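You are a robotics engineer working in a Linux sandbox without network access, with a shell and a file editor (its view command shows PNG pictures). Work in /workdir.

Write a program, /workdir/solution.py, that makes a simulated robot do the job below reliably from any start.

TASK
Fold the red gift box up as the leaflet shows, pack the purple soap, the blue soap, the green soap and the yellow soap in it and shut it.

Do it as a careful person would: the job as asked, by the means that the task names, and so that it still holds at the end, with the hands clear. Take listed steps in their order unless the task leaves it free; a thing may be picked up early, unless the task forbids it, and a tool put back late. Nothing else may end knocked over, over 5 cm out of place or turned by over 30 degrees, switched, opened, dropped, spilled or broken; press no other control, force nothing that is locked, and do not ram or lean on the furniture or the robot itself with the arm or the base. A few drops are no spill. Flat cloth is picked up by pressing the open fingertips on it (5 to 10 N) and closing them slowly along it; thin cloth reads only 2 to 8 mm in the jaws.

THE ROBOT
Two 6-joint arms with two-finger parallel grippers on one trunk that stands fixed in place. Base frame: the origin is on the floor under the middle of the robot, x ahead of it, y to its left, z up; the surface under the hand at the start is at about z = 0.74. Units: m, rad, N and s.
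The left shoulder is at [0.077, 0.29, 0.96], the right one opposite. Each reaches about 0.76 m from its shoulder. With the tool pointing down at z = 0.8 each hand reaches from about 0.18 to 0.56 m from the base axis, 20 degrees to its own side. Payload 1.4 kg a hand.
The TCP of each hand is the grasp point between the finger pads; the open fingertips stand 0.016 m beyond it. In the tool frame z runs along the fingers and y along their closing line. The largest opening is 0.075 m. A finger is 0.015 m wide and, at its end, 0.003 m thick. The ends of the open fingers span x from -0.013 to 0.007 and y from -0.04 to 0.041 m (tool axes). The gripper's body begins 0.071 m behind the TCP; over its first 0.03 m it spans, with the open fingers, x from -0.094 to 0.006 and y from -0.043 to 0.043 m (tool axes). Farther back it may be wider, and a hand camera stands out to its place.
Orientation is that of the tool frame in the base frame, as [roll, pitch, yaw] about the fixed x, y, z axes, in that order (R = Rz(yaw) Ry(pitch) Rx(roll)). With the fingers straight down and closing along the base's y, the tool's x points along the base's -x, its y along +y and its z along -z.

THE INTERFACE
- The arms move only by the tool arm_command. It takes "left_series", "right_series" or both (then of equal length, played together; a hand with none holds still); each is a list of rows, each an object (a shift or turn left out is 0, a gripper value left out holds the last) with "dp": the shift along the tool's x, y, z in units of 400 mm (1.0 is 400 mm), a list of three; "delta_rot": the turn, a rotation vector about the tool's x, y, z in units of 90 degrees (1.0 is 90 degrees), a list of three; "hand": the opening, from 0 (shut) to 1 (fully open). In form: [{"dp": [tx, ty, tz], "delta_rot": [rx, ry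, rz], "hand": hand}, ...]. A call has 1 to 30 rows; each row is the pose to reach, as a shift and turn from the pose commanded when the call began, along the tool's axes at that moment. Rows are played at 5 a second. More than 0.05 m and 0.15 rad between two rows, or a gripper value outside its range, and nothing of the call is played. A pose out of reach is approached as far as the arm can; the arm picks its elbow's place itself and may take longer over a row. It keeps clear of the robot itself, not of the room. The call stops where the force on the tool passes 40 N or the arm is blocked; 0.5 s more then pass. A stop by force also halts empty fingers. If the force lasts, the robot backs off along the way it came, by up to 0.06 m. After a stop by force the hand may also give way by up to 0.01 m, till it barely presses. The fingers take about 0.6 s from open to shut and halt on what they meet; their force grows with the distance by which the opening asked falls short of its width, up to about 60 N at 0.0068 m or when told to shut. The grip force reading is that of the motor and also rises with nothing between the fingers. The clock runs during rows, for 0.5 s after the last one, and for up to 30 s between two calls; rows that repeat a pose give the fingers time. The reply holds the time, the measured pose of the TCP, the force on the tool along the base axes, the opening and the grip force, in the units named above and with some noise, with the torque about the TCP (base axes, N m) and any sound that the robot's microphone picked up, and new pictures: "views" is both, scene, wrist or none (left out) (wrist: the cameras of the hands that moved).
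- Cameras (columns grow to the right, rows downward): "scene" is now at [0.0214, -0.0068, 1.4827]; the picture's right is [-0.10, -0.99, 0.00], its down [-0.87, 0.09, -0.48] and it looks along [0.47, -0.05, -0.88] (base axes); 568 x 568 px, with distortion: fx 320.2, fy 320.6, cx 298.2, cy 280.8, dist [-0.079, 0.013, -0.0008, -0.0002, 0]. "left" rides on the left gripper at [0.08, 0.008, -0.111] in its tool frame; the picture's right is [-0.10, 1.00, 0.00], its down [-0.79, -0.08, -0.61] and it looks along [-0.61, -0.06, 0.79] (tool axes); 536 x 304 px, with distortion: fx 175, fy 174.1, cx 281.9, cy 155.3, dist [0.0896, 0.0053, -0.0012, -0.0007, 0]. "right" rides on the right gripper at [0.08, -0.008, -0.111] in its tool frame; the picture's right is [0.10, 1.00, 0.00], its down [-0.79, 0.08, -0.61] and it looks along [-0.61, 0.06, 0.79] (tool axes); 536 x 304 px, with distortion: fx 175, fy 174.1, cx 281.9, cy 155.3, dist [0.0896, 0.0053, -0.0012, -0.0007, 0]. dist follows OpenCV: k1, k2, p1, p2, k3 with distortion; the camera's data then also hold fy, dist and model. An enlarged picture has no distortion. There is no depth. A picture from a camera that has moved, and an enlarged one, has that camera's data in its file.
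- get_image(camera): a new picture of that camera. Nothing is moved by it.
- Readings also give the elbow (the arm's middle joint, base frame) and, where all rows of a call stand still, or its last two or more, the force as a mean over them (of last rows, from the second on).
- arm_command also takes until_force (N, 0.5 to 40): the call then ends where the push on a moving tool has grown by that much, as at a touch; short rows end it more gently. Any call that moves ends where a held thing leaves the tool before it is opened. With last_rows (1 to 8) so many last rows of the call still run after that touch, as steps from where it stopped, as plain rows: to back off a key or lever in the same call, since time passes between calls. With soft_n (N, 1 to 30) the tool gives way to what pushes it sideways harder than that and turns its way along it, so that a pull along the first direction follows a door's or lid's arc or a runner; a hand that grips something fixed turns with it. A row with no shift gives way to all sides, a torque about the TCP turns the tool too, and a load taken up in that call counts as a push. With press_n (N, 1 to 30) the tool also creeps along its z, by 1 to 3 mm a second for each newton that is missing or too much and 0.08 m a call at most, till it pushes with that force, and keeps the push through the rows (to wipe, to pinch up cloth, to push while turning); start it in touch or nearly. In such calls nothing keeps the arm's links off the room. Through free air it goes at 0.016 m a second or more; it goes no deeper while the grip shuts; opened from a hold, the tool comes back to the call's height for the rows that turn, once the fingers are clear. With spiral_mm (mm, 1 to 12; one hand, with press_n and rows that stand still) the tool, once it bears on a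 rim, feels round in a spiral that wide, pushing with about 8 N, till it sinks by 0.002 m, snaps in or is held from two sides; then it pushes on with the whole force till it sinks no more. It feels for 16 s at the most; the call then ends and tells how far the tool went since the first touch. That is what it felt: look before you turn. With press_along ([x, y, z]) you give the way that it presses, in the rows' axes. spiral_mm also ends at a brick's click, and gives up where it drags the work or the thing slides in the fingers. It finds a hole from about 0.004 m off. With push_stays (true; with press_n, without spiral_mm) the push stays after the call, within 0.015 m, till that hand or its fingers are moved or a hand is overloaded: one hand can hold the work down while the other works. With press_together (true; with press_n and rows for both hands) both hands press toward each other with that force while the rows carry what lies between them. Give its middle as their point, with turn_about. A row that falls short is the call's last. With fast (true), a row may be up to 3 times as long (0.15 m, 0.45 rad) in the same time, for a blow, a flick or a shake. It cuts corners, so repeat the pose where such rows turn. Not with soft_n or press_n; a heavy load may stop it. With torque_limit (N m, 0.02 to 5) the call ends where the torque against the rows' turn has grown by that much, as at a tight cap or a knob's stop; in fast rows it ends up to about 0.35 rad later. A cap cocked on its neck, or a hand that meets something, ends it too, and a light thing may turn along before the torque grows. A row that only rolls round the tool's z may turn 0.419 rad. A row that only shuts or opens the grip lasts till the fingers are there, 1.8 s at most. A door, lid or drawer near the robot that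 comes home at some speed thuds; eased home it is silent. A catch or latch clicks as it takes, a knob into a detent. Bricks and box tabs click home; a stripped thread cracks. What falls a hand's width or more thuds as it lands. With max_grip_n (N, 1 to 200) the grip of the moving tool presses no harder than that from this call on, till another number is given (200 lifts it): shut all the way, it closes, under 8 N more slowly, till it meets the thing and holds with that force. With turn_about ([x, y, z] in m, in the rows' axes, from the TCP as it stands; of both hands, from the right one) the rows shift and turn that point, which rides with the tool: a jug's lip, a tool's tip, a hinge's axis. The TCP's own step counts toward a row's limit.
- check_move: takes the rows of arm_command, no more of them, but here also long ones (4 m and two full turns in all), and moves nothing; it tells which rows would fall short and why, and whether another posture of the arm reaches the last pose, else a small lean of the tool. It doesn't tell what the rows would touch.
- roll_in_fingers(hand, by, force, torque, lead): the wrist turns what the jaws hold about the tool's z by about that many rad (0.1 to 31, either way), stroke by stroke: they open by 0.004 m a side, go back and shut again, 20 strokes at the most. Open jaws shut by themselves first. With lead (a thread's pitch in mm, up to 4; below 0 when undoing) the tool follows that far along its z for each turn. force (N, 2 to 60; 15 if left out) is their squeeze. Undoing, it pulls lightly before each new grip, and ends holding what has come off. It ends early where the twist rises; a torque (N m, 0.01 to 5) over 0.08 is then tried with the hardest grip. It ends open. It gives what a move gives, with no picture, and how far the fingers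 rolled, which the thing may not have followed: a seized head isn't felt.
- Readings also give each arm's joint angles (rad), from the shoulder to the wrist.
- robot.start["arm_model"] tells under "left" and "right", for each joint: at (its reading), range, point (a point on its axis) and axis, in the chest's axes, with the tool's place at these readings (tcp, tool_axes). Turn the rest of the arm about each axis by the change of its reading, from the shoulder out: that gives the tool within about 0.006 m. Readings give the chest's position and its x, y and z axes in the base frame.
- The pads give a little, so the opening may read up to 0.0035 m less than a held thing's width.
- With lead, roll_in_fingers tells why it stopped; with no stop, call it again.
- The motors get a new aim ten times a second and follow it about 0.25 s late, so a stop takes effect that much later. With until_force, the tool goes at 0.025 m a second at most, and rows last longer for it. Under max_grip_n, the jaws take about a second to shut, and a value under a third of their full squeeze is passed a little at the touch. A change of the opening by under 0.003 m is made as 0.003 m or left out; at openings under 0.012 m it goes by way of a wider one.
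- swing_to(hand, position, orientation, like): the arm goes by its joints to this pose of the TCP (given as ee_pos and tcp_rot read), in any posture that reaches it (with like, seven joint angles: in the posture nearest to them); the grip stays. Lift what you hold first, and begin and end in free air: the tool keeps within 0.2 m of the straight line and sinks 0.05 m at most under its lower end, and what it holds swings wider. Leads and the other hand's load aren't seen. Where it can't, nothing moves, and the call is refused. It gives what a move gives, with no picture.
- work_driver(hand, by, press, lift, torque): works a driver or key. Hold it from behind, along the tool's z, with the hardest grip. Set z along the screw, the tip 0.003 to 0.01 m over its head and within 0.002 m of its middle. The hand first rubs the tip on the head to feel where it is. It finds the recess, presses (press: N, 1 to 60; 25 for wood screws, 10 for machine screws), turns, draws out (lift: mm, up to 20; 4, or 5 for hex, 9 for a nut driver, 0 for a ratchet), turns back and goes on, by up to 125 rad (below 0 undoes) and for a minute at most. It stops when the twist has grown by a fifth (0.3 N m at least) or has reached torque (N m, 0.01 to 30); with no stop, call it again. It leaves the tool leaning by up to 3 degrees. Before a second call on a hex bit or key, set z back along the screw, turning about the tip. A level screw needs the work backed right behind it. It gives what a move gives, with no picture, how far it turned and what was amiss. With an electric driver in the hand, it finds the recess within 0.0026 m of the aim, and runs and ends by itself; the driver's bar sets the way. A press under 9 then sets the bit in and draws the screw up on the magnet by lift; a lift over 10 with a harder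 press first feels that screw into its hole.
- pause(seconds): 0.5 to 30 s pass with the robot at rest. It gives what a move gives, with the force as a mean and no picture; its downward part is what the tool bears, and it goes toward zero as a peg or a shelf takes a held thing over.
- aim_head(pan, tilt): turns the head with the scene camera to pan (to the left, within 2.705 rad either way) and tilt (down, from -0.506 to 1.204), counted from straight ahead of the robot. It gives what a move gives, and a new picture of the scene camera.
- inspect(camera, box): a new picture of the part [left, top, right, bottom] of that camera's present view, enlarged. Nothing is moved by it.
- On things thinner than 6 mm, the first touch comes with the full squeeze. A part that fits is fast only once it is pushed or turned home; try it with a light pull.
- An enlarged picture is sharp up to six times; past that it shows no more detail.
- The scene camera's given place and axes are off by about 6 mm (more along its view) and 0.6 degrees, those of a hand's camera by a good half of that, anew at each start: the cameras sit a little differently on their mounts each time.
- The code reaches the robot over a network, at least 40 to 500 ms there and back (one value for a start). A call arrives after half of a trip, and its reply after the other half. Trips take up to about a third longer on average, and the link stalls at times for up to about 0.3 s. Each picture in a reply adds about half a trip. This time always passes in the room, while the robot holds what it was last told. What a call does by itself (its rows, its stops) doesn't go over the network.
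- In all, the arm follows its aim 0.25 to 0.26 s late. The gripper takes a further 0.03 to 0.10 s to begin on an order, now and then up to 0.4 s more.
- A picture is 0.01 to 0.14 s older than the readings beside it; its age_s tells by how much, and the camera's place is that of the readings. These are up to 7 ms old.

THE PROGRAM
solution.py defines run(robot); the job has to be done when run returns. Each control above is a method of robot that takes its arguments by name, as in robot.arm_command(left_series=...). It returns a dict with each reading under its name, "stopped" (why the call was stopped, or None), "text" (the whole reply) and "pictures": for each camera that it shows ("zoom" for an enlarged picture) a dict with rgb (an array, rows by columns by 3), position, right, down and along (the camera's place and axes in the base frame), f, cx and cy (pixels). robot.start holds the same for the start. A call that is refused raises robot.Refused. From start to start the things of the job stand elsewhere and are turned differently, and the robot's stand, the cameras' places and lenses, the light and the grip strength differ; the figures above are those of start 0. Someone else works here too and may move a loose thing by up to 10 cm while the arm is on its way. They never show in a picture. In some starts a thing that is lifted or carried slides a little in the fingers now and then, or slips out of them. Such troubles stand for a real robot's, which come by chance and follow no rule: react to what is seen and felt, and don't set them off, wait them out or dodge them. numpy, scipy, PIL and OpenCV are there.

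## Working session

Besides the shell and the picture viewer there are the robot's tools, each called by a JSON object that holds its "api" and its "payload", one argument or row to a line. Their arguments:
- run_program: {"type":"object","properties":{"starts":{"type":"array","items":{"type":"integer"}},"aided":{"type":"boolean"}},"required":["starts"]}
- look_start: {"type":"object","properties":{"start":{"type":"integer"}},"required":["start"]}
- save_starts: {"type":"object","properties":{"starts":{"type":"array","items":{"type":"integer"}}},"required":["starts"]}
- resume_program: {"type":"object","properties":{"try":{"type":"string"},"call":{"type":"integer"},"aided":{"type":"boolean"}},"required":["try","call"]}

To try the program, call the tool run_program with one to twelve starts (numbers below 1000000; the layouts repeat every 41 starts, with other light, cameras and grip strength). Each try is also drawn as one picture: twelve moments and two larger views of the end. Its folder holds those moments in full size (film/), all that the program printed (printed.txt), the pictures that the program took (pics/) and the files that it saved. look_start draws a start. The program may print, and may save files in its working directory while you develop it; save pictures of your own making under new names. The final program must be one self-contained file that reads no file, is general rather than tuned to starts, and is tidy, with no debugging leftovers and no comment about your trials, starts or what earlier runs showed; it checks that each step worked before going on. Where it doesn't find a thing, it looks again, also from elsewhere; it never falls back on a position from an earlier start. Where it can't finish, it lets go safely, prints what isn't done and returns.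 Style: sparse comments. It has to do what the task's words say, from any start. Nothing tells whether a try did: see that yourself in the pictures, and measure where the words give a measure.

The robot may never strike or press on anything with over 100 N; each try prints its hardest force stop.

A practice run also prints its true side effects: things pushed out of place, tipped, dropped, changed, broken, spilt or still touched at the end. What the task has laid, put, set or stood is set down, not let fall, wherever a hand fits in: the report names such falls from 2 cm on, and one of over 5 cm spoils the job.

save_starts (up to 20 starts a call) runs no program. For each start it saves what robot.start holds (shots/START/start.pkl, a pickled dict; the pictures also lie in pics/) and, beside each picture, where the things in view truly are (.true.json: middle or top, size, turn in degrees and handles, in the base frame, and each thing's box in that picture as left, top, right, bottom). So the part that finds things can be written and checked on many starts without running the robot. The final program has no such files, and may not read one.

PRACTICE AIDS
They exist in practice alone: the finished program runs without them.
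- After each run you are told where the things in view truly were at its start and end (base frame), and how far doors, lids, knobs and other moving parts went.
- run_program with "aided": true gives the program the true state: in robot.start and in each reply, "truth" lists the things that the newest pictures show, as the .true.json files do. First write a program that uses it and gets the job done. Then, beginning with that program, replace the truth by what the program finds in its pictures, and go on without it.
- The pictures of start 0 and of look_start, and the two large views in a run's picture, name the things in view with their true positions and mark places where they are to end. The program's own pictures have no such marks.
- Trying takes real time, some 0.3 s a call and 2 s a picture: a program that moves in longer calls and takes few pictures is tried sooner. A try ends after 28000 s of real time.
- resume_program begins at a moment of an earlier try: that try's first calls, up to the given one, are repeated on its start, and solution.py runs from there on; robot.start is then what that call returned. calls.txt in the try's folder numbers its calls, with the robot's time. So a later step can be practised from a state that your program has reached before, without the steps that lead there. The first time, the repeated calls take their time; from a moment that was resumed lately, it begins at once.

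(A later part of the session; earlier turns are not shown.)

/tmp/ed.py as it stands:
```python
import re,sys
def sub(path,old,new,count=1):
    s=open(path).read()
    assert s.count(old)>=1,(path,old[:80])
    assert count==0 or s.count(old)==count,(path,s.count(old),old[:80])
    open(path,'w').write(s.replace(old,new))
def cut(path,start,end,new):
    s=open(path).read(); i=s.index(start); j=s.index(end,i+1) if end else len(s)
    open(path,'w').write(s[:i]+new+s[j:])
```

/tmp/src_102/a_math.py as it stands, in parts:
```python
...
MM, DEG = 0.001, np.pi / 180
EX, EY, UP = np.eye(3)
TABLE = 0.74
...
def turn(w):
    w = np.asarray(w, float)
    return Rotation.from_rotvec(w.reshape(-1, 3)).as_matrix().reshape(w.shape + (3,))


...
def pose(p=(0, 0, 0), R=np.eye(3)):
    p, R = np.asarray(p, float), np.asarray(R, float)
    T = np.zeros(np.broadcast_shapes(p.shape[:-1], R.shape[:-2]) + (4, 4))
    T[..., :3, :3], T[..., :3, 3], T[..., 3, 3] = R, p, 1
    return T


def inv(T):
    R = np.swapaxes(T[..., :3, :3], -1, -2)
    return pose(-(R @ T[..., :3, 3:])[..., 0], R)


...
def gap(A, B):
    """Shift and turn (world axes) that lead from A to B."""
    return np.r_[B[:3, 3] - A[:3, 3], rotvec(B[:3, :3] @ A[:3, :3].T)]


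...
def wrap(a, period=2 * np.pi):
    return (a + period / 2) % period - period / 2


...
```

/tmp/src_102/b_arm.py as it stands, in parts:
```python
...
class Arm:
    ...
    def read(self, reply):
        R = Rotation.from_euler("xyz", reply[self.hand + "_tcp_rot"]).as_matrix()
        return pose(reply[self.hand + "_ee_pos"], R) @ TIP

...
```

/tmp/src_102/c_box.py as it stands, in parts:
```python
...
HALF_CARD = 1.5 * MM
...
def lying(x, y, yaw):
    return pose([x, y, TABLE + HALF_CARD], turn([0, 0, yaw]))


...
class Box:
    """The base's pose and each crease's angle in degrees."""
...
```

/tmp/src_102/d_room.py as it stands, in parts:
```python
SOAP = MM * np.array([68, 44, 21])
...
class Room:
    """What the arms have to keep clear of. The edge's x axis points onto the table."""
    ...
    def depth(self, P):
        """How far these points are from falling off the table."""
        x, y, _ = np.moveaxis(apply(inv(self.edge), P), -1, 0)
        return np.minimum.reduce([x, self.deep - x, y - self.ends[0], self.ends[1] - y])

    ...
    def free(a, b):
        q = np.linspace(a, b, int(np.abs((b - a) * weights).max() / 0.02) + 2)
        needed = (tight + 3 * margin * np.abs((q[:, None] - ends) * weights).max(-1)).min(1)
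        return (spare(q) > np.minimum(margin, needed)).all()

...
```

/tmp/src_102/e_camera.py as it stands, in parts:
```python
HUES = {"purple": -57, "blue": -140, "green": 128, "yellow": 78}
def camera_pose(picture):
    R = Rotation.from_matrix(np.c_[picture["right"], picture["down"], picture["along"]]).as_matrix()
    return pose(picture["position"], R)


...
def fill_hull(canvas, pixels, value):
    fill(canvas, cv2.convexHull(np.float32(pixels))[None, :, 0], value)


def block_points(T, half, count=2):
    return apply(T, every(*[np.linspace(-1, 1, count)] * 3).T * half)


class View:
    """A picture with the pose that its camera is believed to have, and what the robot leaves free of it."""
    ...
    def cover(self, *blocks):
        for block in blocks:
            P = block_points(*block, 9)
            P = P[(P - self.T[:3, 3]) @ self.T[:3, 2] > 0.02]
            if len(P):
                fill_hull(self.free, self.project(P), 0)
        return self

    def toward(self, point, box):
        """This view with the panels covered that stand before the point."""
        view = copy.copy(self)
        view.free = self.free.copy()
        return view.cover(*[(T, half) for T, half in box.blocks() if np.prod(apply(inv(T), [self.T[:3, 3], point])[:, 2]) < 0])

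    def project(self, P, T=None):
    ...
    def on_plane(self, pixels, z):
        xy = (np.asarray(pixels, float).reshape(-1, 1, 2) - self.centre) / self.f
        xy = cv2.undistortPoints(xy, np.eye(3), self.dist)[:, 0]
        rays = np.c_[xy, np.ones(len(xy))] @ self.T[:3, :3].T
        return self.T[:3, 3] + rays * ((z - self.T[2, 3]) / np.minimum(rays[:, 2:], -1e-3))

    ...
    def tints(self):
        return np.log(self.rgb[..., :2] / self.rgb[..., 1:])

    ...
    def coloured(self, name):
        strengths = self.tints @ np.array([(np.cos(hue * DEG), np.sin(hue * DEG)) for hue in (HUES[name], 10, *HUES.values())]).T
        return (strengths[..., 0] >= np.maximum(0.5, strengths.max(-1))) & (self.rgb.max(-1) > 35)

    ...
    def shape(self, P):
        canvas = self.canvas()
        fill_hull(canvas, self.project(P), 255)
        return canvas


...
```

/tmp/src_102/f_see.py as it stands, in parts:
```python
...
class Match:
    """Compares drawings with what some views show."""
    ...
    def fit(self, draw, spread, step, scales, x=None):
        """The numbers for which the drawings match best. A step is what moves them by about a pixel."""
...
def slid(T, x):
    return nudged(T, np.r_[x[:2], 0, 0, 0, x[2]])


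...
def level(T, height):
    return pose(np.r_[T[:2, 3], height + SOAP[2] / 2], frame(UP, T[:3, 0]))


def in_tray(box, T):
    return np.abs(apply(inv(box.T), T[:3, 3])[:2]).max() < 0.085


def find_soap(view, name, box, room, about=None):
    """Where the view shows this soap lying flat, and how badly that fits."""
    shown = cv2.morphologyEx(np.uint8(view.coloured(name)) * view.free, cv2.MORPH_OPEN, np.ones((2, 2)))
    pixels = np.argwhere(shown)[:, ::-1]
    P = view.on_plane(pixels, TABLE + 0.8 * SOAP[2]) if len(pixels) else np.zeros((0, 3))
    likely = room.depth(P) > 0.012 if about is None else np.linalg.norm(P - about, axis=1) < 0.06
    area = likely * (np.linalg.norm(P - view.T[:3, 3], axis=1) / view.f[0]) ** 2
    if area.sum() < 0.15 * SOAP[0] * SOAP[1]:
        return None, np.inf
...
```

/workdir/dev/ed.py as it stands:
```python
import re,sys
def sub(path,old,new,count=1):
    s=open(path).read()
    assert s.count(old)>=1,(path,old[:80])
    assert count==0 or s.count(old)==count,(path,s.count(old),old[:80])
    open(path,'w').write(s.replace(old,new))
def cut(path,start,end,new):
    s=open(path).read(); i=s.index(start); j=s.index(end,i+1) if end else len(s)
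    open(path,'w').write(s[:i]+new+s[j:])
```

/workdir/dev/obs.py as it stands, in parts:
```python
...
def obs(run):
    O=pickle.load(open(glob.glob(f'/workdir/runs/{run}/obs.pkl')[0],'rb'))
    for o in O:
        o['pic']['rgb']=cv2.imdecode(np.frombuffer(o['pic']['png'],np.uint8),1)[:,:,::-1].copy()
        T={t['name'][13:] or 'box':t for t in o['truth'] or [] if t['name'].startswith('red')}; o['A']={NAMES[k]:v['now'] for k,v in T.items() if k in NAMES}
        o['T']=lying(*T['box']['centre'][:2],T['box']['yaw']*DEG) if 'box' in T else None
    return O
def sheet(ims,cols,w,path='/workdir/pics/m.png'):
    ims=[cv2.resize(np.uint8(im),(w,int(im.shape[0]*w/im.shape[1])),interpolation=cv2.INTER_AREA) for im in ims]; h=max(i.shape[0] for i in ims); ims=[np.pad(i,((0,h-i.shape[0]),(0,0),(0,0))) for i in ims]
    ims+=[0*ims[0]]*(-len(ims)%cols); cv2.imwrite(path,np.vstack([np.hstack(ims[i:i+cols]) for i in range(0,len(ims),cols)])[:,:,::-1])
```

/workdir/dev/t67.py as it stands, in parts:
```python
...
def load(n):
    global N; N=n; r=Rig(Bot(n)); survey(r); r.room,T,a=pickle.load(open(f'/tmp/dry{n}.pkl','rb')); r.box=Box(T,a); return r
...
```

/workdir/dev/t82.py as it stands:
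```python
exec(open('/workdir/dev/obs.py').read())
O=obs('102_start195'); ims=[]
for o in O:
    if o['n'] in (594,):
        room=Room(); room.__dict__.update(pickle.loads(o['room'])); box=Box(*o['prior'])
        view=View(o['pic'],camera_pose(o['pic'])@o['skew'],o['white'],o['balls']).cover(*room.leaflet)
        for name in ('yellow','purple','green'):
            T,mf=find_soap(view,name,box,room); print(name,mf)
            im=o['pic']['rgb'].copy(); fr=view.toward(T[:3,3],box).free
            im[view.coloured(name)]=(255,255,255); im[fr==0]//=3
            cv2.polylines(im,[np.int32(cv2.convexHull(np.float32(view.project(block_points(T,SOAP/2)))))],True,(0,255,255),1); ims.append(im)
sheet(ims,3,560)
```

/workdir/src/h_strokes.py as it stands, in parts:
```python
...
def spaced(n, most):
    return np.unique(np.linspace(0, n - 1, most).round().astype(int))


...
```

View /workdir/pics/m.png

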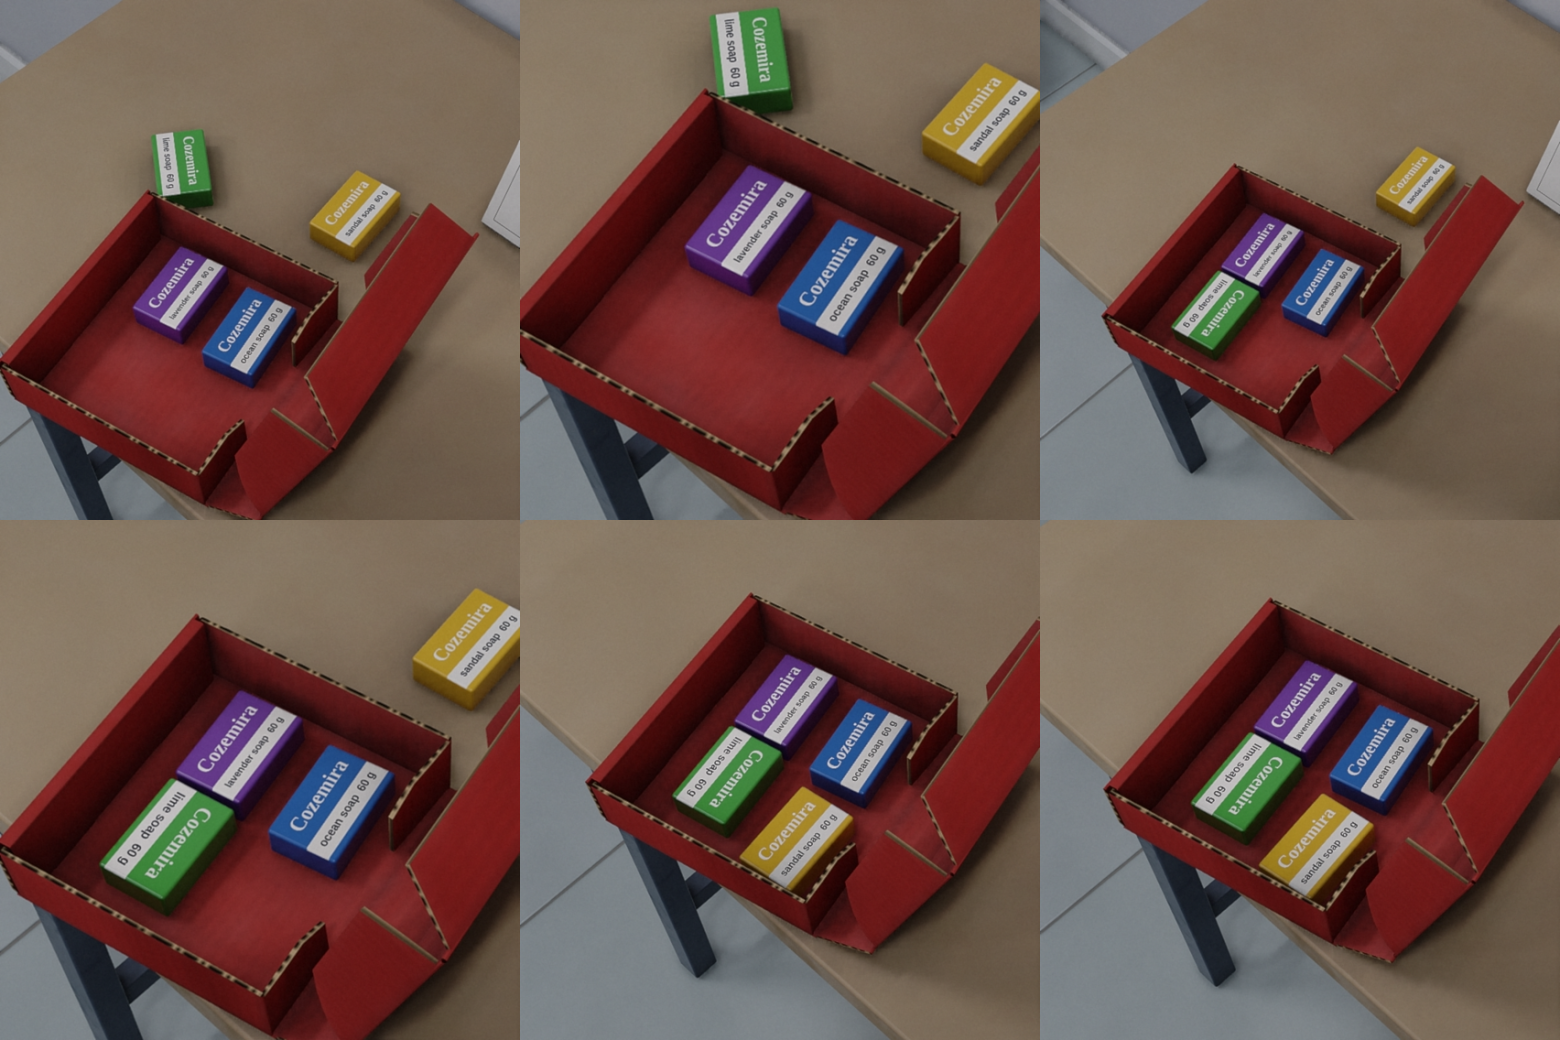

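```bash
cd /workdir && sed -i "s/o\['white'\],/o['white']['scene'],/" dev/t82.py && python dev/t82.py && echo ok
```

```text
yellow 0.21513065490173047
purple 0.2338195486789548
green 0.12505287234597112
ok
```

View /workdir/pics/m.png

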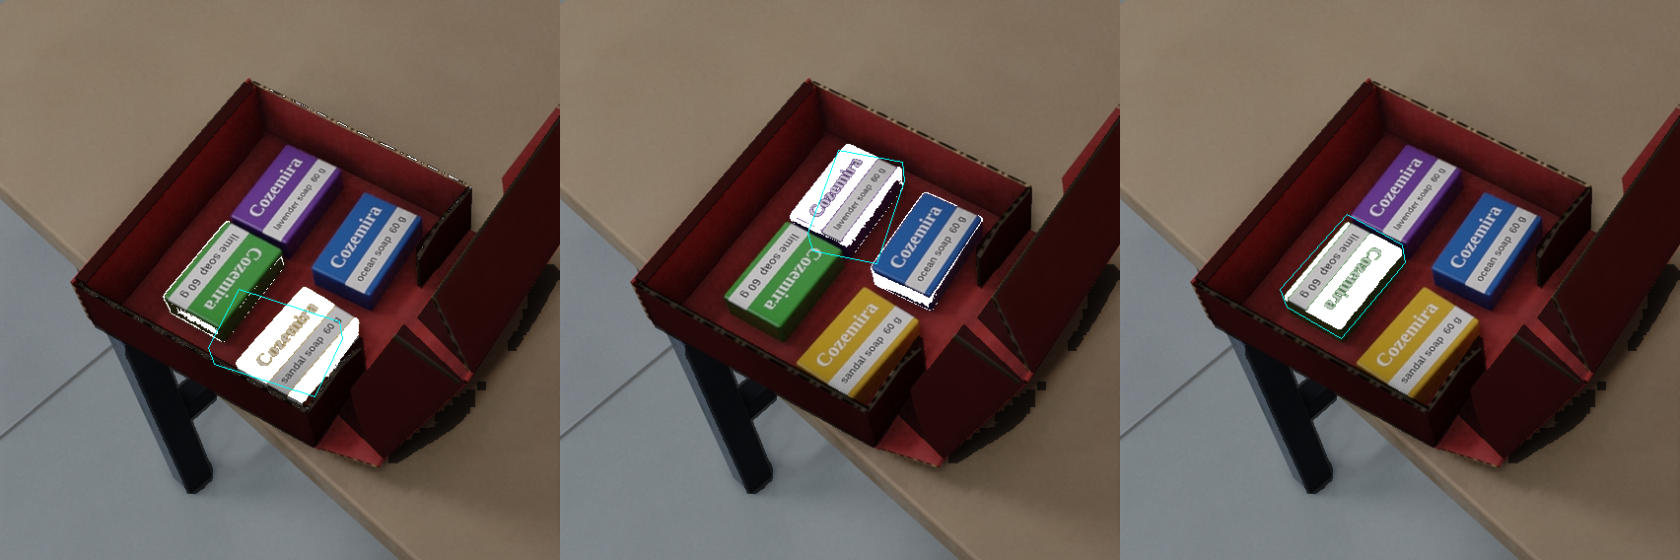

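```bash
cd /workdir && cat > dev/t83.py <<'EOF'
exec(open('/workdir/dev/obs.py').read())
import sys,os
if not os.path.exists('/tmp/soapset.pkl'):
    S=[]
    for d in sorted(glob.glob('/workdir/runs/102_*')+glob.glob('/workdir/runs/100_*')+glob.glob('/workdir/runs/099_*')):
        if not os.path.exists(d+'/obs.pkl'): continue
        O=pickle.load(open(d+'/obs.pkl','rb')); last=-9; k=0
        for o in O:
            if o['tag']=='soaps' and o['camera']=='scene' and o['pic']['f']>330 and o['truth'] and o['prior']:
                first=o['n']-last>1; last=o['n']
                room=pickle.loads(o['room']); box=Box(*o['prior']); ins=sum(in_tray(box,T) for T in room['soaps'].values()); k+=1
                if first and (ins>=2 or k%12==0): o['run']=d.split('/')[-1]; S.append({k:o[k] for k in('run','n','pic','truth','balls','skew','white','room','prior')})
    pickle.dump(S,open('/tmp/soapset.pkl','wb'))
S=pickle.load(open('/tmp/soapset.pkl','rb')); E=[]
for o in S[int(sys.argv[1])::2]:
    o['pic']['rgb']=cv2.imdecode(np.frombuffer(o['pic']['png'],np.uint8),1)[:,:,::-1].copy()
    room=Room(); room.__dict__.update(pickle.loads(o['room'])); box=Box(*o['prior'])
    view=View(o['pic'],camera_pose(o['pic'])@o['skew'],o['white']['scene'],o['balls']).cover(*room.leaflet)
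    tb=[t for t in o['truth'] if t['name']=='red gift box']
    if not tb: continue
    W=box.T@inv(lying(*tb[0]['centre'][:2],tb[0]['yaw']*DEG)); U=[W@pose(t['centre'],turn(t['yaw']*DEG*UP)) for t in o['truth'] if t['name']=='soap']
    for name in HUES:
        T,mf=find_soap(view,name,box,room)
        if T is None or not U: E.append((o['run'],o['n'],name,0,99,99,9)); continue
        u=min(U,key=lambda u:np.linalg.norm(u[:2,3]-T[:2,3])); e=gap(u,T); E.append((o['run'],o['n'],name,int(in_tray(box,u)),np.linalg.norm(e[:2])*1e3,abs(wrap(e[5],np.pi))/DEG,mf))
pickle.dump(E,open(f'/tmp/E_{sys.argv[2]}_{sys.argv[1]}.pkl','wb'))
EOF
cat > dev/t84.py <<'EOF'
import pickle,sys,numpy as np
for tag in sys.argv[1:]:
    E=sum((pickle.load(open(f'/tmp/E_{tag}_{k}.pkl','rb')) for k in (0,1)),[])
    for ins in (0,1):
        A=np.array([e[4:] for e in E if e[3]==ins]); print(tag,'inside' if ins else 'outside',len(A),'pos',np.percentile(A[:,0],[50,90,97,100]).round(1),'ang',np.percentile(A[:,1],[50,90,97,100]).round(1),'mf>.12',(A[:,2]>0.12).sum())
    print(' '.join('%s:%d%s%d(%.0f,%.0f,%.2f)'%(e[0][-3:],e[1],e[2][0],*e[3:]) for e in E if e[4]>5.5 or e[5]>7))
EOF
export OMP_NUM_THREADS=1 OPENBLAS_NUM_THREADS=1; time python dev/t83.py 0 old && python dev/t83.py 1 old; python dev/t84.py old
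```

```text
old outside 485 pos [ 3.7 99.  99.  99. ] ang [ 0.8 99.  99.  99. ] mf>.12 126
old inside 687 pos [ 3.1 15.8 20.7 39.1] ang [ 1.3 24.5 70.3 89.1] mf>.12 330
127:256b0(8,2,0.03) 127:256g0(7,1,0.01) 127:647p1(12,0,0.14) 127:647g0(8,1,0.01) 127:660p1(10,3,0.12) 127:660g0(7,1,0.01) 127:677p1(11,1,0.16) 127:677y0(99,99,9.00) 127:690p1(12,2,0.15) 127:704p1(12,2,0.17) 127:722p1(12,2,0.15) 127:735p1(12,3,0.18) 127:753p1(13,2,0.17) 129:719p1(9,73,0.20) 129:719g0(99,99,9.00) 129:719y0(99,99,9.00) 129:732p1(9,71,0.21) 129:732y0(99,99,9.00) 129:741p1(10,7,0.21) 129:741y0(99,99,9.00) 129:753p1(10,12,0.20) 133:359b0(11,11,0.36) 133:701p1(12,12,0.26) 133:701b1(7,23,0.90) 133:714b1(2,8,0.19) 134:198b0(11,5,0.31) 134:530b0(9,5,0.31) 136:559p0(20,3,0.00) 136:559b1(36,13,0.31) 136:559g0(18,5,0.00) 136:559y0(99,99,9.00) 136:574y0(99,99,9.00) 136:586p1(24,8,0.00) 136:586b1(34,16,0.41) 136:586g0(7,9,0.00) 136:586y0(99,99,9.00) 136:599b1(3,7,0.17) 136:599y0(99,99,9.00) 136:612p1(22,5,0.00) 136:612b1(32,19,0.45) 136:612g1(29,6,0.01) 136:612y0(99,99,9.00) 136:626p1(29,3,0.00) 136:626b1(28,8,0.25) 136:626g1(31,1,0.01) 136:626y0(99,99,9.00) 136:645p1(19,82,0.29) 136:645b1(3,9,0.20) 136:645y0(99,99,9.00) 136:657y1(8,1,0.20) 136:676y1(20,86,0.37) 138:473p1(16,3,0.23) 138:486p1(14,23,0.24) 138:499p1(13,22,0.23) 141:551g0(7,1,0.04) 141:589p1(11,2,0.16) 141:589y0(6,1,0.01) 141:602p1(11,1,0.15) 141:602y1(12,1,0.14) 142:435p1(14,0,0.23) 142:435g0(99,99,9.00) 142:435y0(99,99,9.00) 142:448p1(11,1,0.20) 142:448y0(99,99,9.00) 142:461p1(10,0,0.18) 142:461y1(7,0,0.14) 144:341g0(7,1,0.00) 144:341y0(6,1,0.01) 144:564p1(14,1,0.16) 144:564g0(99,99,9.00) 144:564y0(99,99,9.00) 144:577p1(16,0,0.16) 144:577y0(99,99,9.00) 144:590p1(15,1,0.17) 144:590y1(9,1,0.19) 146:459p1(9,1,0.22) 146:483p1(9,0,0.22) 146:483y1(6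,1,0.17) 147:427y0(12,13,0.31) 147:601p0(99,99,9.00) 147:601b1(11,19,0.69) 147:601y0(7,5,0.09) 147:612p0(99,99,9.00) 147:612b1(12,18,0.71) 147:612y0(13,7,0.34) 147:626p0(99,99,9.00) 147:626b1(10,14,0.90) 147:626y0(10,12,0.31) 147:634p0(99,99,9.00) 147:634b1(11,12,0.81) 147:634g0(99,99,9.00) 147:634y0(99,99,9.00) 147:644p1(8,18,0.79) 147:644b1(10,24,0.59) 147:644y0(11,2,0.31) 147:656p1(8,17,0.76) 147:656b1(11,25,0.60) 147:656y0(12,10,0.31) 147:664p1(3,17,0.49) 147:664b1(11,24,0.56) 147:664g0(99,99,9.00) 147:664y0(99,99,9.00) 147:676p1(2,17,0.49) 147:676b1(13,25,0.60) 147:676y0(99,99,9.00) 147:692p1(6,16,0.74) 147:692b1(13,24,0.59) 147:692y1(10,12,0.21) 147:705p1(7,16,0.92) 147:705b1(11,22,0.63) 147:705y1(11,12,0.22) 147:726b1(19,30,1.08) 147:726y1(13,9,0.26) 147:742b1(18,29,1.22) 147:742y1(12,6,0.23) 147:755b1(19,30,1.29) 147:755y1(11,10,0.21) 147:763p1(8,36,0.71) 147:763b1(20,31,1.20) 147:763y1(11,10,0.21) 147:776p1(13,22,0.27) 147:776b1(20,30,1.20) 147:790b1(20,31,1.19) 147:798b1(21,31,1.21) 147:808b1(21,28,1.23) 147:822p1(19,75,0.31) 147:822b1(20,28,1.20) 147:834b1(19,30,1.27) 147:847b1(20,25,1.20) 147:860b1(21,21,1.21) 147:873b1(21,24,1.19) 147:881b1(21,25,1.23) 147:891b1(21,32,1.19) 147:904b1(21,31,1.21) 149:331p0(6,1,0.01) 149:331b0(6,0,0.01) 149:331g0(6,1,0.00) 150:534p0(99,99,9.00) 150:534g0(99,99,9.00) 150:558p1(8,2,0.15) 150:558g0(99,99,9.00) 150:570p1(7,2,0.16) 150:582p1(8,2,0.18) 153:197b0(14,3,0.44) 153:552b0(15,2,0.45) 153:728p1(11,85,0.18) 153:740p1(10,89,0.20) 153:752p1(11,86,0.16) 154:160p0(7,1,0.01) 154:160y0(6,3,0.01) 154:639y0(6,3,0.01) 154:651p1(10,12,0.19) 154:651g0(10,0,0.01) 154:663y0(13,1,0.17) 155:555p1(15,33,0.19) 155:555g0(99,99,9.00) 155:567p1(19,45,0.22) 155:579p1(17,39,0.21) 155:591p1(19,43,0.23) 156:212p0(7,1,0.09) 156:212b0(9,6,0.56) 156:212g0(7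,0,0.00) 158:541p1(7,1,0.17) 158:566p1(8,1,0.20) 159:165p0(99,99,9.00) 159:457p0(99,99,9.00) 159:457y0(99,99,9.00) 159:793b0(16,15,0.07) 159:793g0(3,7,0.10) 159:821b0(10,2,0.22) 159:821y1(9,14,0.24) 159:834p1(17,24,0.38) 159:834y1(11,14,0.23) 160:206b0(14,2,0.42) 160:539b0(18,8,0.09) 160:639b0(18,2,0.11) 160:649b0(18,2,0.12) 160:656g1(10,9,0.34) 160:669p1(19,89,0.33) 161:343p0(13,8,0.43) 161:343b0(8,6,0.40) 161:881p0(12,10,0.46) 161:881b0(10,16,0.50) 161:1021p1(11,52,0.25) 161:1021b1(10,39,0.67) 161:1036p1(6,0,0.17) 161:1036b1(7,14,0.96) 161:1049b1(6,21,0.93) 161:1062p1(6,1,0.18) 162:476b1(12,1,0.99) 162:476g0(10,4,0.22) 162:476y0(8,1,0.17) 163:679b0(13,9,0.67) 163:729g0(99,99,9.00) 163:729y0(99,99,9.00) 163:753y1(9,11,0.24) 163:769y1(12,85,0.22) 188:636b0(15,5,0.12) 188:730y1(7,6,0.23) 188:758y1(8,12,0.21) 190:553g0(6,1,0.00) 190:648p1(10,1,0.05) 192:164g0(99,99,9.00) 192:491g0(99,99,9.00) 192:651p1(11,1,0.17) 192:651b1(6,13,0.78) 192:667p1(11,2,0.18) 192:667b1(6,20,0.87) 192:680p1(12,0,0.18) 192:680b1(3,9,0.56) 192:693p1(12,1,0.19) 192:693y1(9,2,0.17) 195:568p1(6,8,0.22) 195:581p1(8,17,0.22) 195:594p1(8,17,0.23) 195:594y1(15,75,0.22) 197:564p1(12,1,0.12) 197:564y1(14,3,0.24) 127:530b0(6,0,0.03) 127:530g0(6,2,0.01) 127:649p1(13,0,0.16) 127:649g0(99,99,9.00) 127:649y0(99,99,9.00) 127:675p1(12,1,0.17) 127:688p1(9,0,0.13) 127:702p1(12,1,0.20) 127:720p1(11,2,0.19) 127:733p1(12,1,0.22) 127:751p1(12,3,0.18) 129:717p1(9,71,0.22) 129:730p1(8,74,0.21) 129:739p1(9,9,0.22) 129:751p1(10,13,0.20) 133:148b0(11,11,0.36) 133:573b0(9,7,0.38) 133:703p1(13,14,0.22) 133:703g0(99,99,9.00) 133:703y0(9,14,0.44) 133:716y0(18,85,0.11) 134:366b0(9,5,0.32) 134:635p0(7,2,0.01) 134:635b0(18,8,0.62) 134:635g0(99,99,9.00) 134:635y0(14,0,0.03) 136:484b0(12,25,0.45) 136:484g0(6,0,0.21) 136:584p1(24,9,0.01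) 136:584b1(33,17,0.40) 136:584g0(8,9,0.01) 136:584y0(83,9,0.03) 136:597g1(11,3,0.57) 136:610p1(22,6,0.01) 136:610b1(29,29,0.48) 136:610g1(20,1,0.50) 136:610y0(55,7,0.03) 136:624p1(29,2,0.01) 136:624b1(24,27,0.47) 136:624g1(39,15,0.49) 136:624y0(33,1,0.04) 136:643g1(11,14,0.51) 136:655p1(18,87,0.30) 136:655y1(8,5,0.22) 136:674y1(18,87,0.32) 138:475p1(16,0,0.23) 138:488p1(15,27,0.24) 138:488g0(99,99,9.00) 138:488y0(99,99,9.00) 138:501p1(19,70,0.29) 138:501g0(99,99,9.00) 141:293g0(6,1,0.00) 141:578y0(6,0,0.02) 141:591p1(10,1,0.14) 141:591y0(99,99,9.00) 141:604p1(12,2,0.14) 141:604y1(12,0,0.12) 142:433p1(11,1,0.21) 142:446p1(12,2,0.21) 142:459p1(12,1,0.22) 142:459y1(6,0,0.11) 143:278g0(6,1,0.01) 144:562p1(13,3,0.16) 144:575p1(14,2,0.13) 144:588p1(15,1,0.17) 144:588y1(7,0,0.15) 146:471p1(10,3,0.24) 147:586p0(4,8,0.03) 147:586b0(10,17,0.24) 147:586y0(14,13,0.32) 147:610p0(99,99,9.00) 147:610b1(11,16,0.74) 147:610y0(15,13,0.32) 147:618p0(99,99,9.00) 147:618b1(11,17,0.68) 147:618g0(99,99,9.00) 147:618y0(99,99,9.00) 147:628p0(99,99,9.00) 147:628b1(12,14,0.83) 147:628y0(4,12,0.06) 147:642p1(7,17,0.80) 147:642b1(11,25,0.57) 147:642y0(13,14,0.32) 147:650p1(3,17,0.50) 147:650b1(11,24,0.57) 147:650g0(99,99,9.00) 147:650y0(99,99,9.00) 147:658p1(7,15,0.79) 147:658b1(12,24,0.59) 147:658y0(6,3,0.10) 147:674p1(7,17,0.83) 147:674b1(12,25,0.58) 147:674y0(7,13,0.07) 147:690p1(6,17,0.77) 147:690b1(12,25,0.57) 147:690y1(9,13,0.18) 147:703p1(8,16,0.95) 147:703b1(12,21,0.63) 147:703y1(11,12,0.21) 147:724b1(19,24,1.23) 147:724y1(15,10,0.27) 147:732p1(8,35,0.73) 147:732b1(19,23,1.11) 147:732y1(10,8,0.22) 147:744p1(8,33,0.74) 147:744b1(19,23,1.05) 147:744y1(12,8,0.21) 147:757p0(16,15,0.86) 147:757b1(20,29,1.18) 147:757y1(11,10,0.19) 147:774p1(12,24,0.26) 147:774b1(20,29,1.19) 147:782p1(13,24,0.30)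 147:782b1(20,29,1.20) 147:792p1(9,13,0.22) 147:792b1(21,31,1.20) 147:806b1(20,27,1.21) 147:814b1(21,28,1.23) 147:824b1(20,29,1.20) 147:836b1(20,30,1.23) 147:849b1(20,26,1.22) 147:862b1(21,21,1.23) 147:875b1(20,25,1.23) 147:889b1(20,31,1.18) 147:902b1(21,29,1.19) 147:910b1(21,31,1.21) 150:568p1(6,2,0.15) 150:580p1(7,4,0.15) 153:371p0(7,0,0.00) 153:371b0(14,4,0.44) 153:371g0(6,1,0.00) 153:706g0(16,36,0.71) 153:730p1(11,89,0.19) 153:730g0(99,99,9.00) 153:730y0(15,6,0.33) 153:742p1(11,83,0.18) 153:742y0(12,87,1.03) 153:754p1(11,85,0.18) 154:649p1(13,15,0.27) 155:553p1(18,44,0.22) 155:565p1(18,38,0.24) 155:577p1(18,37,0.23) 155:589p1(17,34,0.22) 158:554p1(6,3,0.16) 158:579p1(7,0,0.18) 159:337p0(99,99,9.00) 159:337y0(99,99,9.00) 159:625p0(99,99,9.00) 159:625y0(99,99,9.00) 159:781b0(13,8,0.15) 159:801b0(13,25,0.40) 159:823b0(9,1,0.22) 159:823y1(11,14,0.25) 159:836p1(10,13,0.30) 159:836y1(12,14,0.24) 160:365b0(13,13,0.45) 160:619b0(12,6,0.29) 160:644b0(18,1,0.12) 160:654b0(18,3,0.13) 160:667p1(16,88,0.26) 161:127p0(9,7,0.38) 161:127b0(11,16,0.49) 161:689p0(9,12,0.35) 161:689b0(9,14,0.41) 161:972p0(11,20,0.37) 161:972b0(9,14,0.46) 161:972y0(99,99,9.00) 161:1023b1(6,12,0.16) 161:1023y0(99,99,9.00) 161:1038y0(99,99,9.00) 161:1051y0(99,99,9.00) 161:1064y1(6,0,0.16) 162:478g0(10,2,0.21) 162:478y0(9,2,0.15) 163:755y1(10,19,0.22) 163:771y1(11,82,0.24) 184:532p0(99,99,9.00) 184:532y0(24,5,0.02) 184:545p0(99,99,9.00) 184:558p0(99,99,9.00) 188:747y1(7,6,0.21) 190:236b0(6,4,0.03) 190:236g0(6,1,0.00) 190:636p1(9,1,0.06) 190:636g0(6,2,0.01) 190:636y0(6,1,0.05) 190:660p1(10,0,0.09) 192:329g0(99,99,9.00) 192:653p1(12,0,0.20) 192:653g0(99,99,9.00) 192:653y0(6,5,0.15) 192:669p1(10,1,0.18) 192:669g0(99,99,9.00) 192:669y0(23,39,2.14) 192:682p1(12,1,0.18) 192:682y0(9,17,0.32) 192:695p1(12,1,0.18)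 192:695y1(11,3,0.18) 195:570p1(6,5,0.18) 195:583p1(6,10,0.17) 195:596p1(8,17,0.23) 195:596y1(16,77,0.23) 197:562p1(12,1,0.11) 197:562y1(8,2,0.16)
real	1m15.118s
user	1m7.575s
sys	0m3.902s
```

```bash
cd /workdir && cat > dev/t85.py <<'EOF'
exec(open('/workdir/dev/obs.py').read())
import sys
S=pickle.load(open('/tmp/soapset.pkl','rb')); ims=[]
for a in sys.argv[1:]:
    r,n,c=a.split(':'); o=next(o for o in S if o['run'].endswith(r) and o['n']==int(n)); name=next(h for h in HUES if h[0]==c)
    o['pic']['rgb']=cv2.imdecode(np.frombuffer(o['pic']['png'],np.uint8),1)[:,:,::-1].copy()
    room=Room(); room.__dict__.update(pickle.loads(o['room'])); box=Box(*o['prior'])
    view=View(o['pic'],camera_pose(o['pic'])@o['skew'],o['white']['scene'],o['balls']).cover(*room.leaflet)
    T,mf=find_soap(view,name,box,room); raw=o['pic']['rgb']; im=raw.copy(); fr=view.toward(T[:3,3],box).free
    im[view.coloured(name)]=(255,255,255); im[fr==0]//=3
    px=view.project(block_points(T,SOAP/2)); cv2.polylines(im,[np.int32(cv2.convexHull(np.float32(px)))],True,(0,255,255),1)
    h=int(np.ptp(px,axis=0).max()*0.95); x,y=np.int32(px.mean(0)); cr=lambda I:np.pad(I,((h,h),(h,h),(0,0)))[y:y+2*h,x:x+2*h]
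    ims.append(cv2.resize(np.hstack([cr(raw),cr(im)]),(520,260)))
    k=view.coloured(name); t=view.tints[y,x]; print(a,'%.2f'%mf,o['white']['scene'].round(2))
sheet(ims,3,520)
EOF
python dev/t85.py 133:359:b 153:197:b 160:206:b 161:127:p 147:726:b 162:476:b 192:667:b 144:577:p 163:771:y
```

```text
133:359:b 0.36 [0.94 1.   1.03]
153:197:b 0.44 [0.95 1.   1.05]
160:206:b 0.42 [0.97 1.   1.02]
161:127:p 0.38 [0.95 1.   1.02]
147:726:b 1.08 [0.91 1.   1.04]
162:476:b 0.99 [0.94 1.   1.06]
192:667:b 0.87 [0.97 1.   1.01]
144:577:p 0.16 [0.97 1.   1.03]
163:771:y 0.24 [0.95 1.   1.06]
```

View /workdir/pics/m.png

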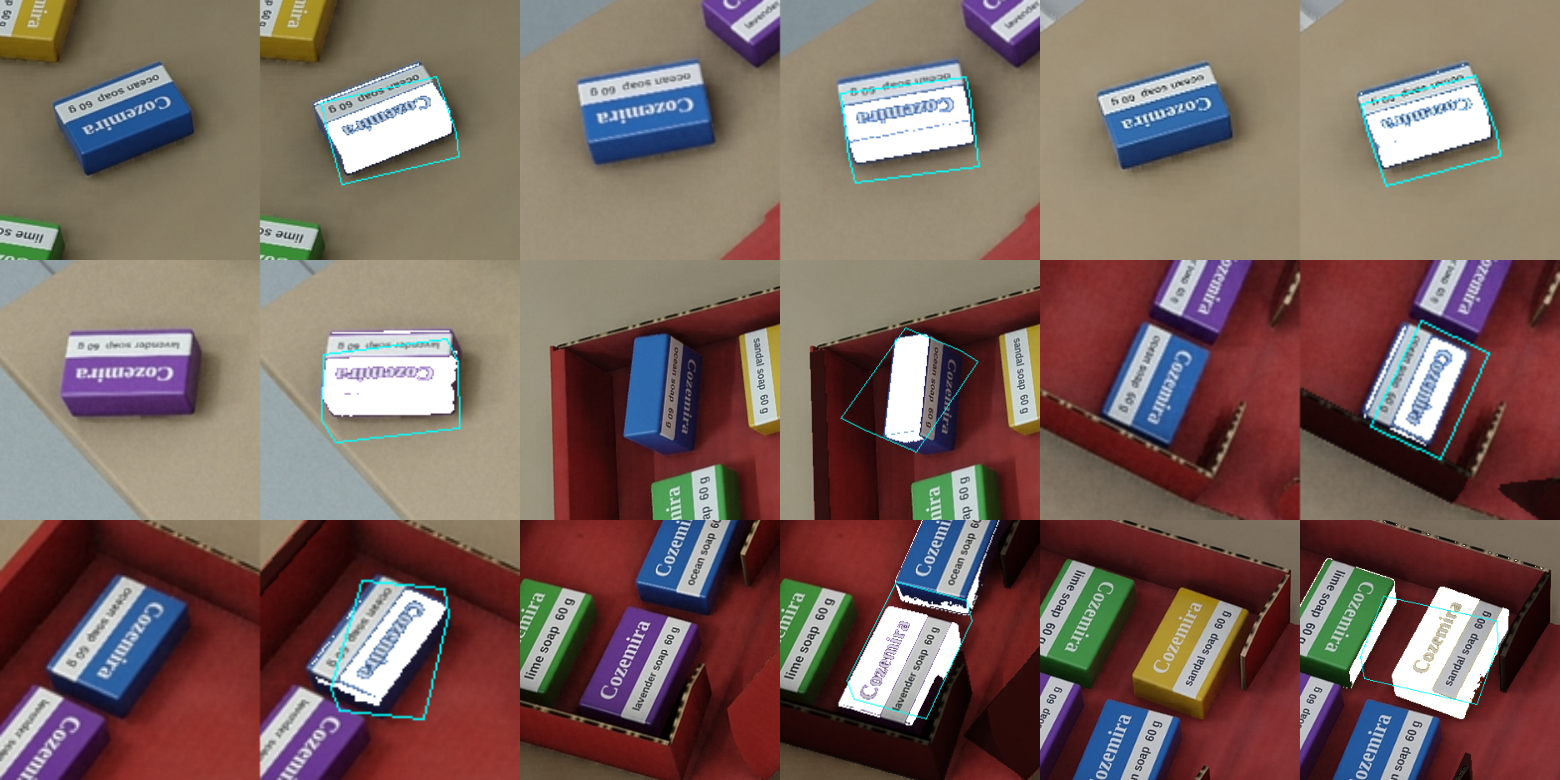

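```bash
cd /workdir && cat > /tmp/e4.py <<'EOF'
exec(open('/workdir/dev/ed.py').read())
cut('src/f_see.py','def find_soap(',None,'''def patch_of(view, name, room, about):
    """The middle of the largest patch of a soap's colour, and that patch filled out to its hull; or None."""
    shown = cv2.morphologyEx(np.uint8(view.coloured(name)) * view.free, cv2.MORPH_OPEN, np.ones((2, 2)))
    pixels, light = np.argwhere(shown)[:, ::-1], view.rgb[shown > 0].max(-1)
    P = view.on_plane(pixels, TABLE + 0.8 * SOAP[2]) if len(pixels) else np.zeros((0, 3))
    likely = room.depth(P) > 0.012 if about is None else np.linalg.norm(P - about, axis=1) < 0.06
    area = likely * (np.linalg.norm(P - view.T[:3, 3], axis=1) / view.f[0]) ** 2
    if area.sum() < 0.15 * SOAP[0] * SOAP[1]:
        return None
    middle = max(P[likely][spaced(likely.sum(), 40)], key=lambda p: (area * light)[np.linalg.norm(P - p, axis=1) < 0.04].sum())
    distance = np.linalg.norm(P - middle, axis=1)
    # The red card tints the shaded sides of the other soaps, and specks on its cut edges may look yellow.
    shown[shown > 0] = light > 0.7 * np.percentile(light[distance < 0.04], 70)
    shown = cv2.morphologyEx(shown, cv2.MORPH_OPEN, np.ones((2, 2)))
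    part = cv2.connectedComponents(shown)[1][pixels[:, 1], pixels[:, 0]]
    near = (distance < 0.075) & (part > 0) & (np.bincount(part, area)[part] > 80 * MM ** 2)
    if not near.any():
        return None
    shown[:] = 0
    fill_hull(shown, pixels[near], 1)
    return (P[near].min(0) + P[near].max(0)) / 2, shown


def find_soap(view, name, box, room, about=None):
    """Where the view shows this soap lying flat, and how badly that fits."""
    patch = patch_of(view, name, room, about)
    if patch is None:
        return None, np.inf
    middle, shown = patch
    view, pale = view.toward(middle, box), view.rgb.min(-1)
    # Beyond the patch, labels and other soap colours may or may not belong to it.
    label = pale > 1.2 * np.median(pale[cv2.dilate(shown, np.ones((31, 31))) > shown])
    view.free[(label | np.any([view.coloured(other) for other in HUES], 0)) & (shown == 0)] = 0
    match = Match([view], [shown])

    def draw(T):
        return [view.shape(block_points(T, SOAP / 2 - 0.7 * MM))]

    lying = level(pose(middle), TABLE + 2 * HALF_CARD * in_tray(box, pose(middle)))
    options = [slid(lying, [0, 0, k * np.pi / 12]) for k in range(12)]
    size = np.sqrt(shown.sum() / 250)
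    scales = [2 ** max(0, round(np.log2(size * k))) for k in (1.5, 0.75, 0.4)]
    fits = [slid(T, match.fit(lambda x: draw(slid(T, x)), np.array([0.03, 0.03, 0.5]), np.array([0.003, 0.003, 0.1]) / size, scales))
            for T in np.array(options)[np.argsort(match.costs(map(draw, options), scales[0]))[:3]]]
    costs = match.costs(map(draw, fits), scales[-1])
    return fits[np.argmin(costs)], costs.min() / shown.sum()
''')
sub('dev/t84.py',"for e in E if e[4]>5.5 or e[5]>7))","for e in sorted(E) if (e[4]>7 or e[5]>7) and e[4]<99 and e[0][-3:] not in ('147','136'))[:2500] if tag==sys.argv[-1] else '')")
sub('dev/t84.py',"for e in E if e[3]==ins])","for e in E if e[3]==ins and e[0][-3:] not in ('147','136')]); miss=(A[:,0]==99).sum(); A=A[A[:,0]<99]")
sub('dev/t84.py',"len(A),'pos'","len(A),miss,'pos'")
EOF
python /tmp/e4.py; export OMP_NUM_THREADS=1 OPENBLAS_NUM_THREADS=1; python dev/t83.py 0 new & python dev/t83.py 1 new; wait; python dev/t84.py old new
```

```text
old outside 361 45 pos [ 3.2  9.6 15.  24.3] ang [ 0.6  4.6 14.  87.2] mf>.12 45
old inside 470 0 pos [ 2.8 11.8 15.7 19.4] ang [ 1.  12.7 71.3 89.1] mf>.12 220

new outside 361 45 pos [ 2.6  6.5 14.1 26.5] ang [ 0.9  7.9 30.4 86.9] mf>.12 43
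new inside 470 0 pos [ 3.3  7.2  8.9 17.8] ang [ 1.2  4.4  7.3 19.8] mf>.12 26
127:530b0(2,11,0.31) 127:530g0(8,4,0.25) 127:649p1(3,8,0.03) 133:701b1(4,12,0.25) 133:703y0(27,64,0.20) 133:714b1(6,16,0.52) 133:716y0(6,11,0.01) 133:727b1(8,17,0.40) 134:366p0(2,9,0.10) 134:635b0(19,48,0.23) 134:635p0(8,3,0.01) 134:635y0(17,2,0.00) 138:475g0(14,1,0.00) 141:551p1(8,1,0.01) 141:578b0(3,8,0.34) 141:578p1(8,1,0.01) 141:589p1(7,1,0.01) 141:591p1(7,1,0.01) 141:602p1(7,1,0.02) 141:604p1(7,0,0.03) 143:278b0(3,10,0.41) 144:564p1(5,14,0.09) 144:575g1(9,1,0.02) 144:577g1(8,3,0.03) 144:577p1(7,3,0.09) 144:588g1(8,3,0.04) 144:590g1(9,3,0.04) 144:590p1(7,1,0.09) 150:270b0(6,11,0.21) 150:556b1(5,7,0.29) 150:582g1(9,1,0.03) 153:706g0(17,38,1.30) 153:728p1(8,0,0.00) 153:730p1(8,3,0.01) 153:740b1(6,13,0.34) 153:742y0(26,87,0.06) 153:754b1(7,5,0.04) 154:639g0(15,1,0.01) 154:649b1(8,2,0.01) 154:649g0(15,1,0.00) 154:651g0(15,1,0.00) 154:651y0(10,18,0.14) 154:663y0(9,31,0.44) 154:675g1(8,4,0.03) 154:685g1(8,1,0.03) 154:687g1(7,5,0.03) 155:125b0(6,18,0.09) 156:212b0(19,87,0.09) 156:212g0(4,16,0.01) 156:212y0(13,43,0.03) 159:757b0(12,25,0.02) 159:757p1(12,1,0.00) 159:765b0(6,20,0.02) 159:765p1(11,0,0.00) 159:773b0(8,17,0.02) 159:773p1(11,1,0.00) 159:781b0(10,30,0.02) 159:781p1(10,0,0.00) 159:793b0(8,30,0.02) 159:793p1(10,2,0.00) 159:801b0(8,30,0.02) 159:801p1(10,3,0.00) 159:821b0(6,7,0.21) 159:821p1(8,2,0.00) 159:823p1(9,1,0.00) 159:834p1(9,0,0.00) 159:836p1(9,1,0.00) 160:539b0(12,39,0.02) 160:619g1(10,1,0.00) 160:656g1(18,14,0.33) 160:656y1(10,1,0.02) 161:127p0(2,30,0.22) 161:343b0(3,8,0.25) 161:689b0(5,9,0.29) 161:689p0(3,13,0.23) 161:881b0(2,7,0.22) 161:1021b1(2,12,0.10) 161:1021g0(2,11,0.09) 161:1036b1(5,13,0.24) 161:1049g1(5,14,0.10) 161:1062b1(4,10,0.24) 162:240p0(4,11,0.07) 162:428p0(7,17,0.21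) 162:476y0(7,8,0.13) 162:478y0(7,6,0.10) 163:679b0(4,9,0.26) 163:727b1(8,0,0.03) 163:727p1(8,1,0.01) 163:729b1(9,1,0.01) 163:729p1(8,0,0.00) 163:740b1(10,2,0.01) 163:753b1(8,4,0.03) 163:755b1(8,4,0.04) 163:755p1(7,3,0.02) 163:771p1(8,4,0.02) 184:532y0(13,1,0.00) 184:543b1(4,11,0.31) 184:543g1(7,1,0.00) 184:545b1(7,0,0.04) 184:545y0(13,1,0.00) 184:556b1(4,20,0.35) 188:747b0(6,34,0.27) 188:758b0(14,4,0.05) 188:829y1(9,0,0.01) 190:236b0(6,18,0.25) 190:553b0(7,7,0.23) 190:636p1(8,3,0.00) 190:660p1(8,1,0.01) 192:617b0(10,22,0.01) 192:653y0(13,16,0.04) 192:669y0(15,56,0.73) 192:680b1(3,11,0.23) 192:682y0(19,57,0.18) 197:546p1(7,4,0.05) 197:562p1(10,3,0.01) 197:564p1(10,3,0.01)
```

```bash
cd /workdir && cat > /tmp/e5.py <<'EOF'
exec(open('/workdir/dev/ed.py').read())
sub('src/f_see.py','def patch_of(view, name, room, about):','def patch_of(view, name, box, room, about):')
sub('src/f_see.py','patch_of(view, name, room, about)\n','patch_of(view, name, box, room, about)\n')
sub('src/f_see.py','''    shown[shown > 0] = light > 0.7 * np.percentile(light[distance < 0.04], 70)
''','''    shown[shown > 0] = light > 0.7 * np.percentile(light[distance < 0.04], 70) * in_tray(box, pose(middle))
''')
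sub('src/f_see.py','''    label = pale > 1.2 * np.median(pale[cv2.dilate(shown, np.ones((31, 31))) > shown])
    view.free[(label | np.any([view.coloured(other) for other in HUES], 0)) & (shown == 0)] = 0
''','''    label = (pale > 1.2 * np.median(pale[cv2.dilate(shown, np.ones((31, 31))) > shown])) & (np.abs(view.tints).max(-1) < 0.35)
    shade = np.any([view.coloured(other) for other in HUES], 0) & (view.rgb.max(-1) < 0.7 * np.median(view.rgb[shown > 0].max(-1)))
    view.free[(label | shade | view.coloured(name)) & (shown == 0)] = 0
''')
sub('dev/t84.py',"[:2500]","[:1500]")
EOF
python /tmp/e5.py; export OMP_NUM_THREADS=1 OPENBLAS_NUM_THREADS=1; python dev/t83.py 0 new2 & python dev/t83.py 1 new2; wait; python dev/t84.py old new new2
```

```text
old outside 361 45 pos [ 3.2  9.6 15.  24.3] ang [ 0.6  4.6 14.  87.2] mf>.12 45
old inside 470 0 pos [ 2.8 11.8 15.7 19.4] ang [ 1.  12.7 71.3 89.1] mf>.12 220

new outside 361 45 pos [ 2.6  6.5 14.1 26.5] ang [ 0.9  7.9 30.4 86.9] mf>.12 43
new inside 470 0 pos [ 3.3  7.2  8.9 17.8] ang [ 1.2  4.4  7.3 19.8] mf>.12 26

new2 outside 361 45 pos [ 3.3  6.4  9.3 23.8] ang [ 0.8  4.  13.4 87. ] mf>.12 21
new2 inside 470 0 pos [ 2.4  5.1  6.3 16.3] ang [ 1.   4.3  7.4 28. ] mf>.12 52
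127:647g0(8,1,0.00) 127:660g0(8,1,0.01) 127:722p1(5,7,0.11) 127:753p1(4,7,0.12) 133:701b1(3,11,0.24) 133:714b1(5,17,0.54) 133:727b1(7,18,0.43) 134:635b0(14,35,0.32) 134:635p0(8,1,0.01) 134:635y0(16,2,0.01) 141:589p1(7,0,0.02) 144:562p1(6,10,0.25) 144:575p1(6,9,0.26) 144:577g1(4,7,0.12) 150:556b1(5,10,0.38) 153:197b0(7,2,0.13) 153:371b0(9,4,0.15) 153:552b0(9,2,0.16) 153:706g0(13,24,0.64) 153:740b1(6,13,0.34) 153:742y0(24,48,0.59) 154:649g0(11,1,0.01) 154:651g0(11,1,0.01) 154:663y0(11,34,0.18) 156:212b0(19,87,0.09) 156:212g0(7,7,0.05) 156:212y0(6,47,0.09) 159:757p1(7,0,0.06) 159:765b0(3,8,0.04) 159:773p1(7,0,0.04) 159:801b0(7,41,0.09) 160:539b0(17,13,0.01) 160:644b0(7,11,0.08) 160:649b0(8,12,0.09) 160:656g1(16,12,0.45) 161:127b0(6,9,0.17) 161:127p0(4,11,0.18) 161:343p0(6,11,0.15) 161:689b0(5,8,0.13) 161:689p0(5,9,0.16) 161:881b0(5,10,0.18) 161:881p0(7,18,0.21) 161:1021b1(2,11,0.16) 161:1023b1(3,9,0.12) 161:1036b1(5,14,0.30) 161:1049g1(9,28,0.25) 161:1062b1(4,12,0.32) 163:679b0(6,11,0.19) 184:543b1(3,10,0.32) 184:545y0(24,1,0.01) 188:747b0(7,17,0.13) 188:758b0(9,15,0.03) 190:636p1(8,4,0.02) 190:660p1(8,0,0.01) 192:653y0(6,12,0.13) 192:669y0(21,67,0.46) 192:682y0(5,9,0.11)
```

```bash
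cd /workdir && python - <<'EOF'
exec(open('/workdir/dev/ed.py').read())
sub('dev/t85.py',"T,mf=find_soap(view,name,box,room); raw=o['pic']['rgb']; im=raw.copy(); fr=view.toward(T[:3,3],box).free\n    im[view.coloured(name)]=(255,255,255); im[fr==0]//=3",
"keepM=Match; MM_=[]\n    Match=lambda *a:(MM_.append(keepM(*a)),MM_[-1])[1]\n    T,mf=find_soap(view,name,box,room); Match=keepM; raw=o['pic']['rgb']; im=raw.copy(); fr=MM_[0].views[0].free\n    im[MM_[0].shown[0]>0]=(255,255,255); im[fr==0]=0")
EOF
python dev/t85.py 133:714:b 150:556:b 161:881:p 161:1049:g 144:562:p 160:656:g 153:371:b 188:747:b 154:663:y >/dev/null
```

```text
Traceback (most recent call last):
  File "/workdir/dev/t85.py", line 15, in <module>
    ims.append(cv2.resize(np.hstack([cr(raw),cr(im)]),(520,260)))
               ~~~~~~~~~~^^^^^^^^^^^^^^^^^^^^^^^^^^^^^^^^^^^^^^^
cv2.error: OpenCV(4.12.0) /io/opencv/modules/imgproc/src/resize.cpp:4208: error: (-215:Assertion failed) !ssize.empty() in function 'resize'
```

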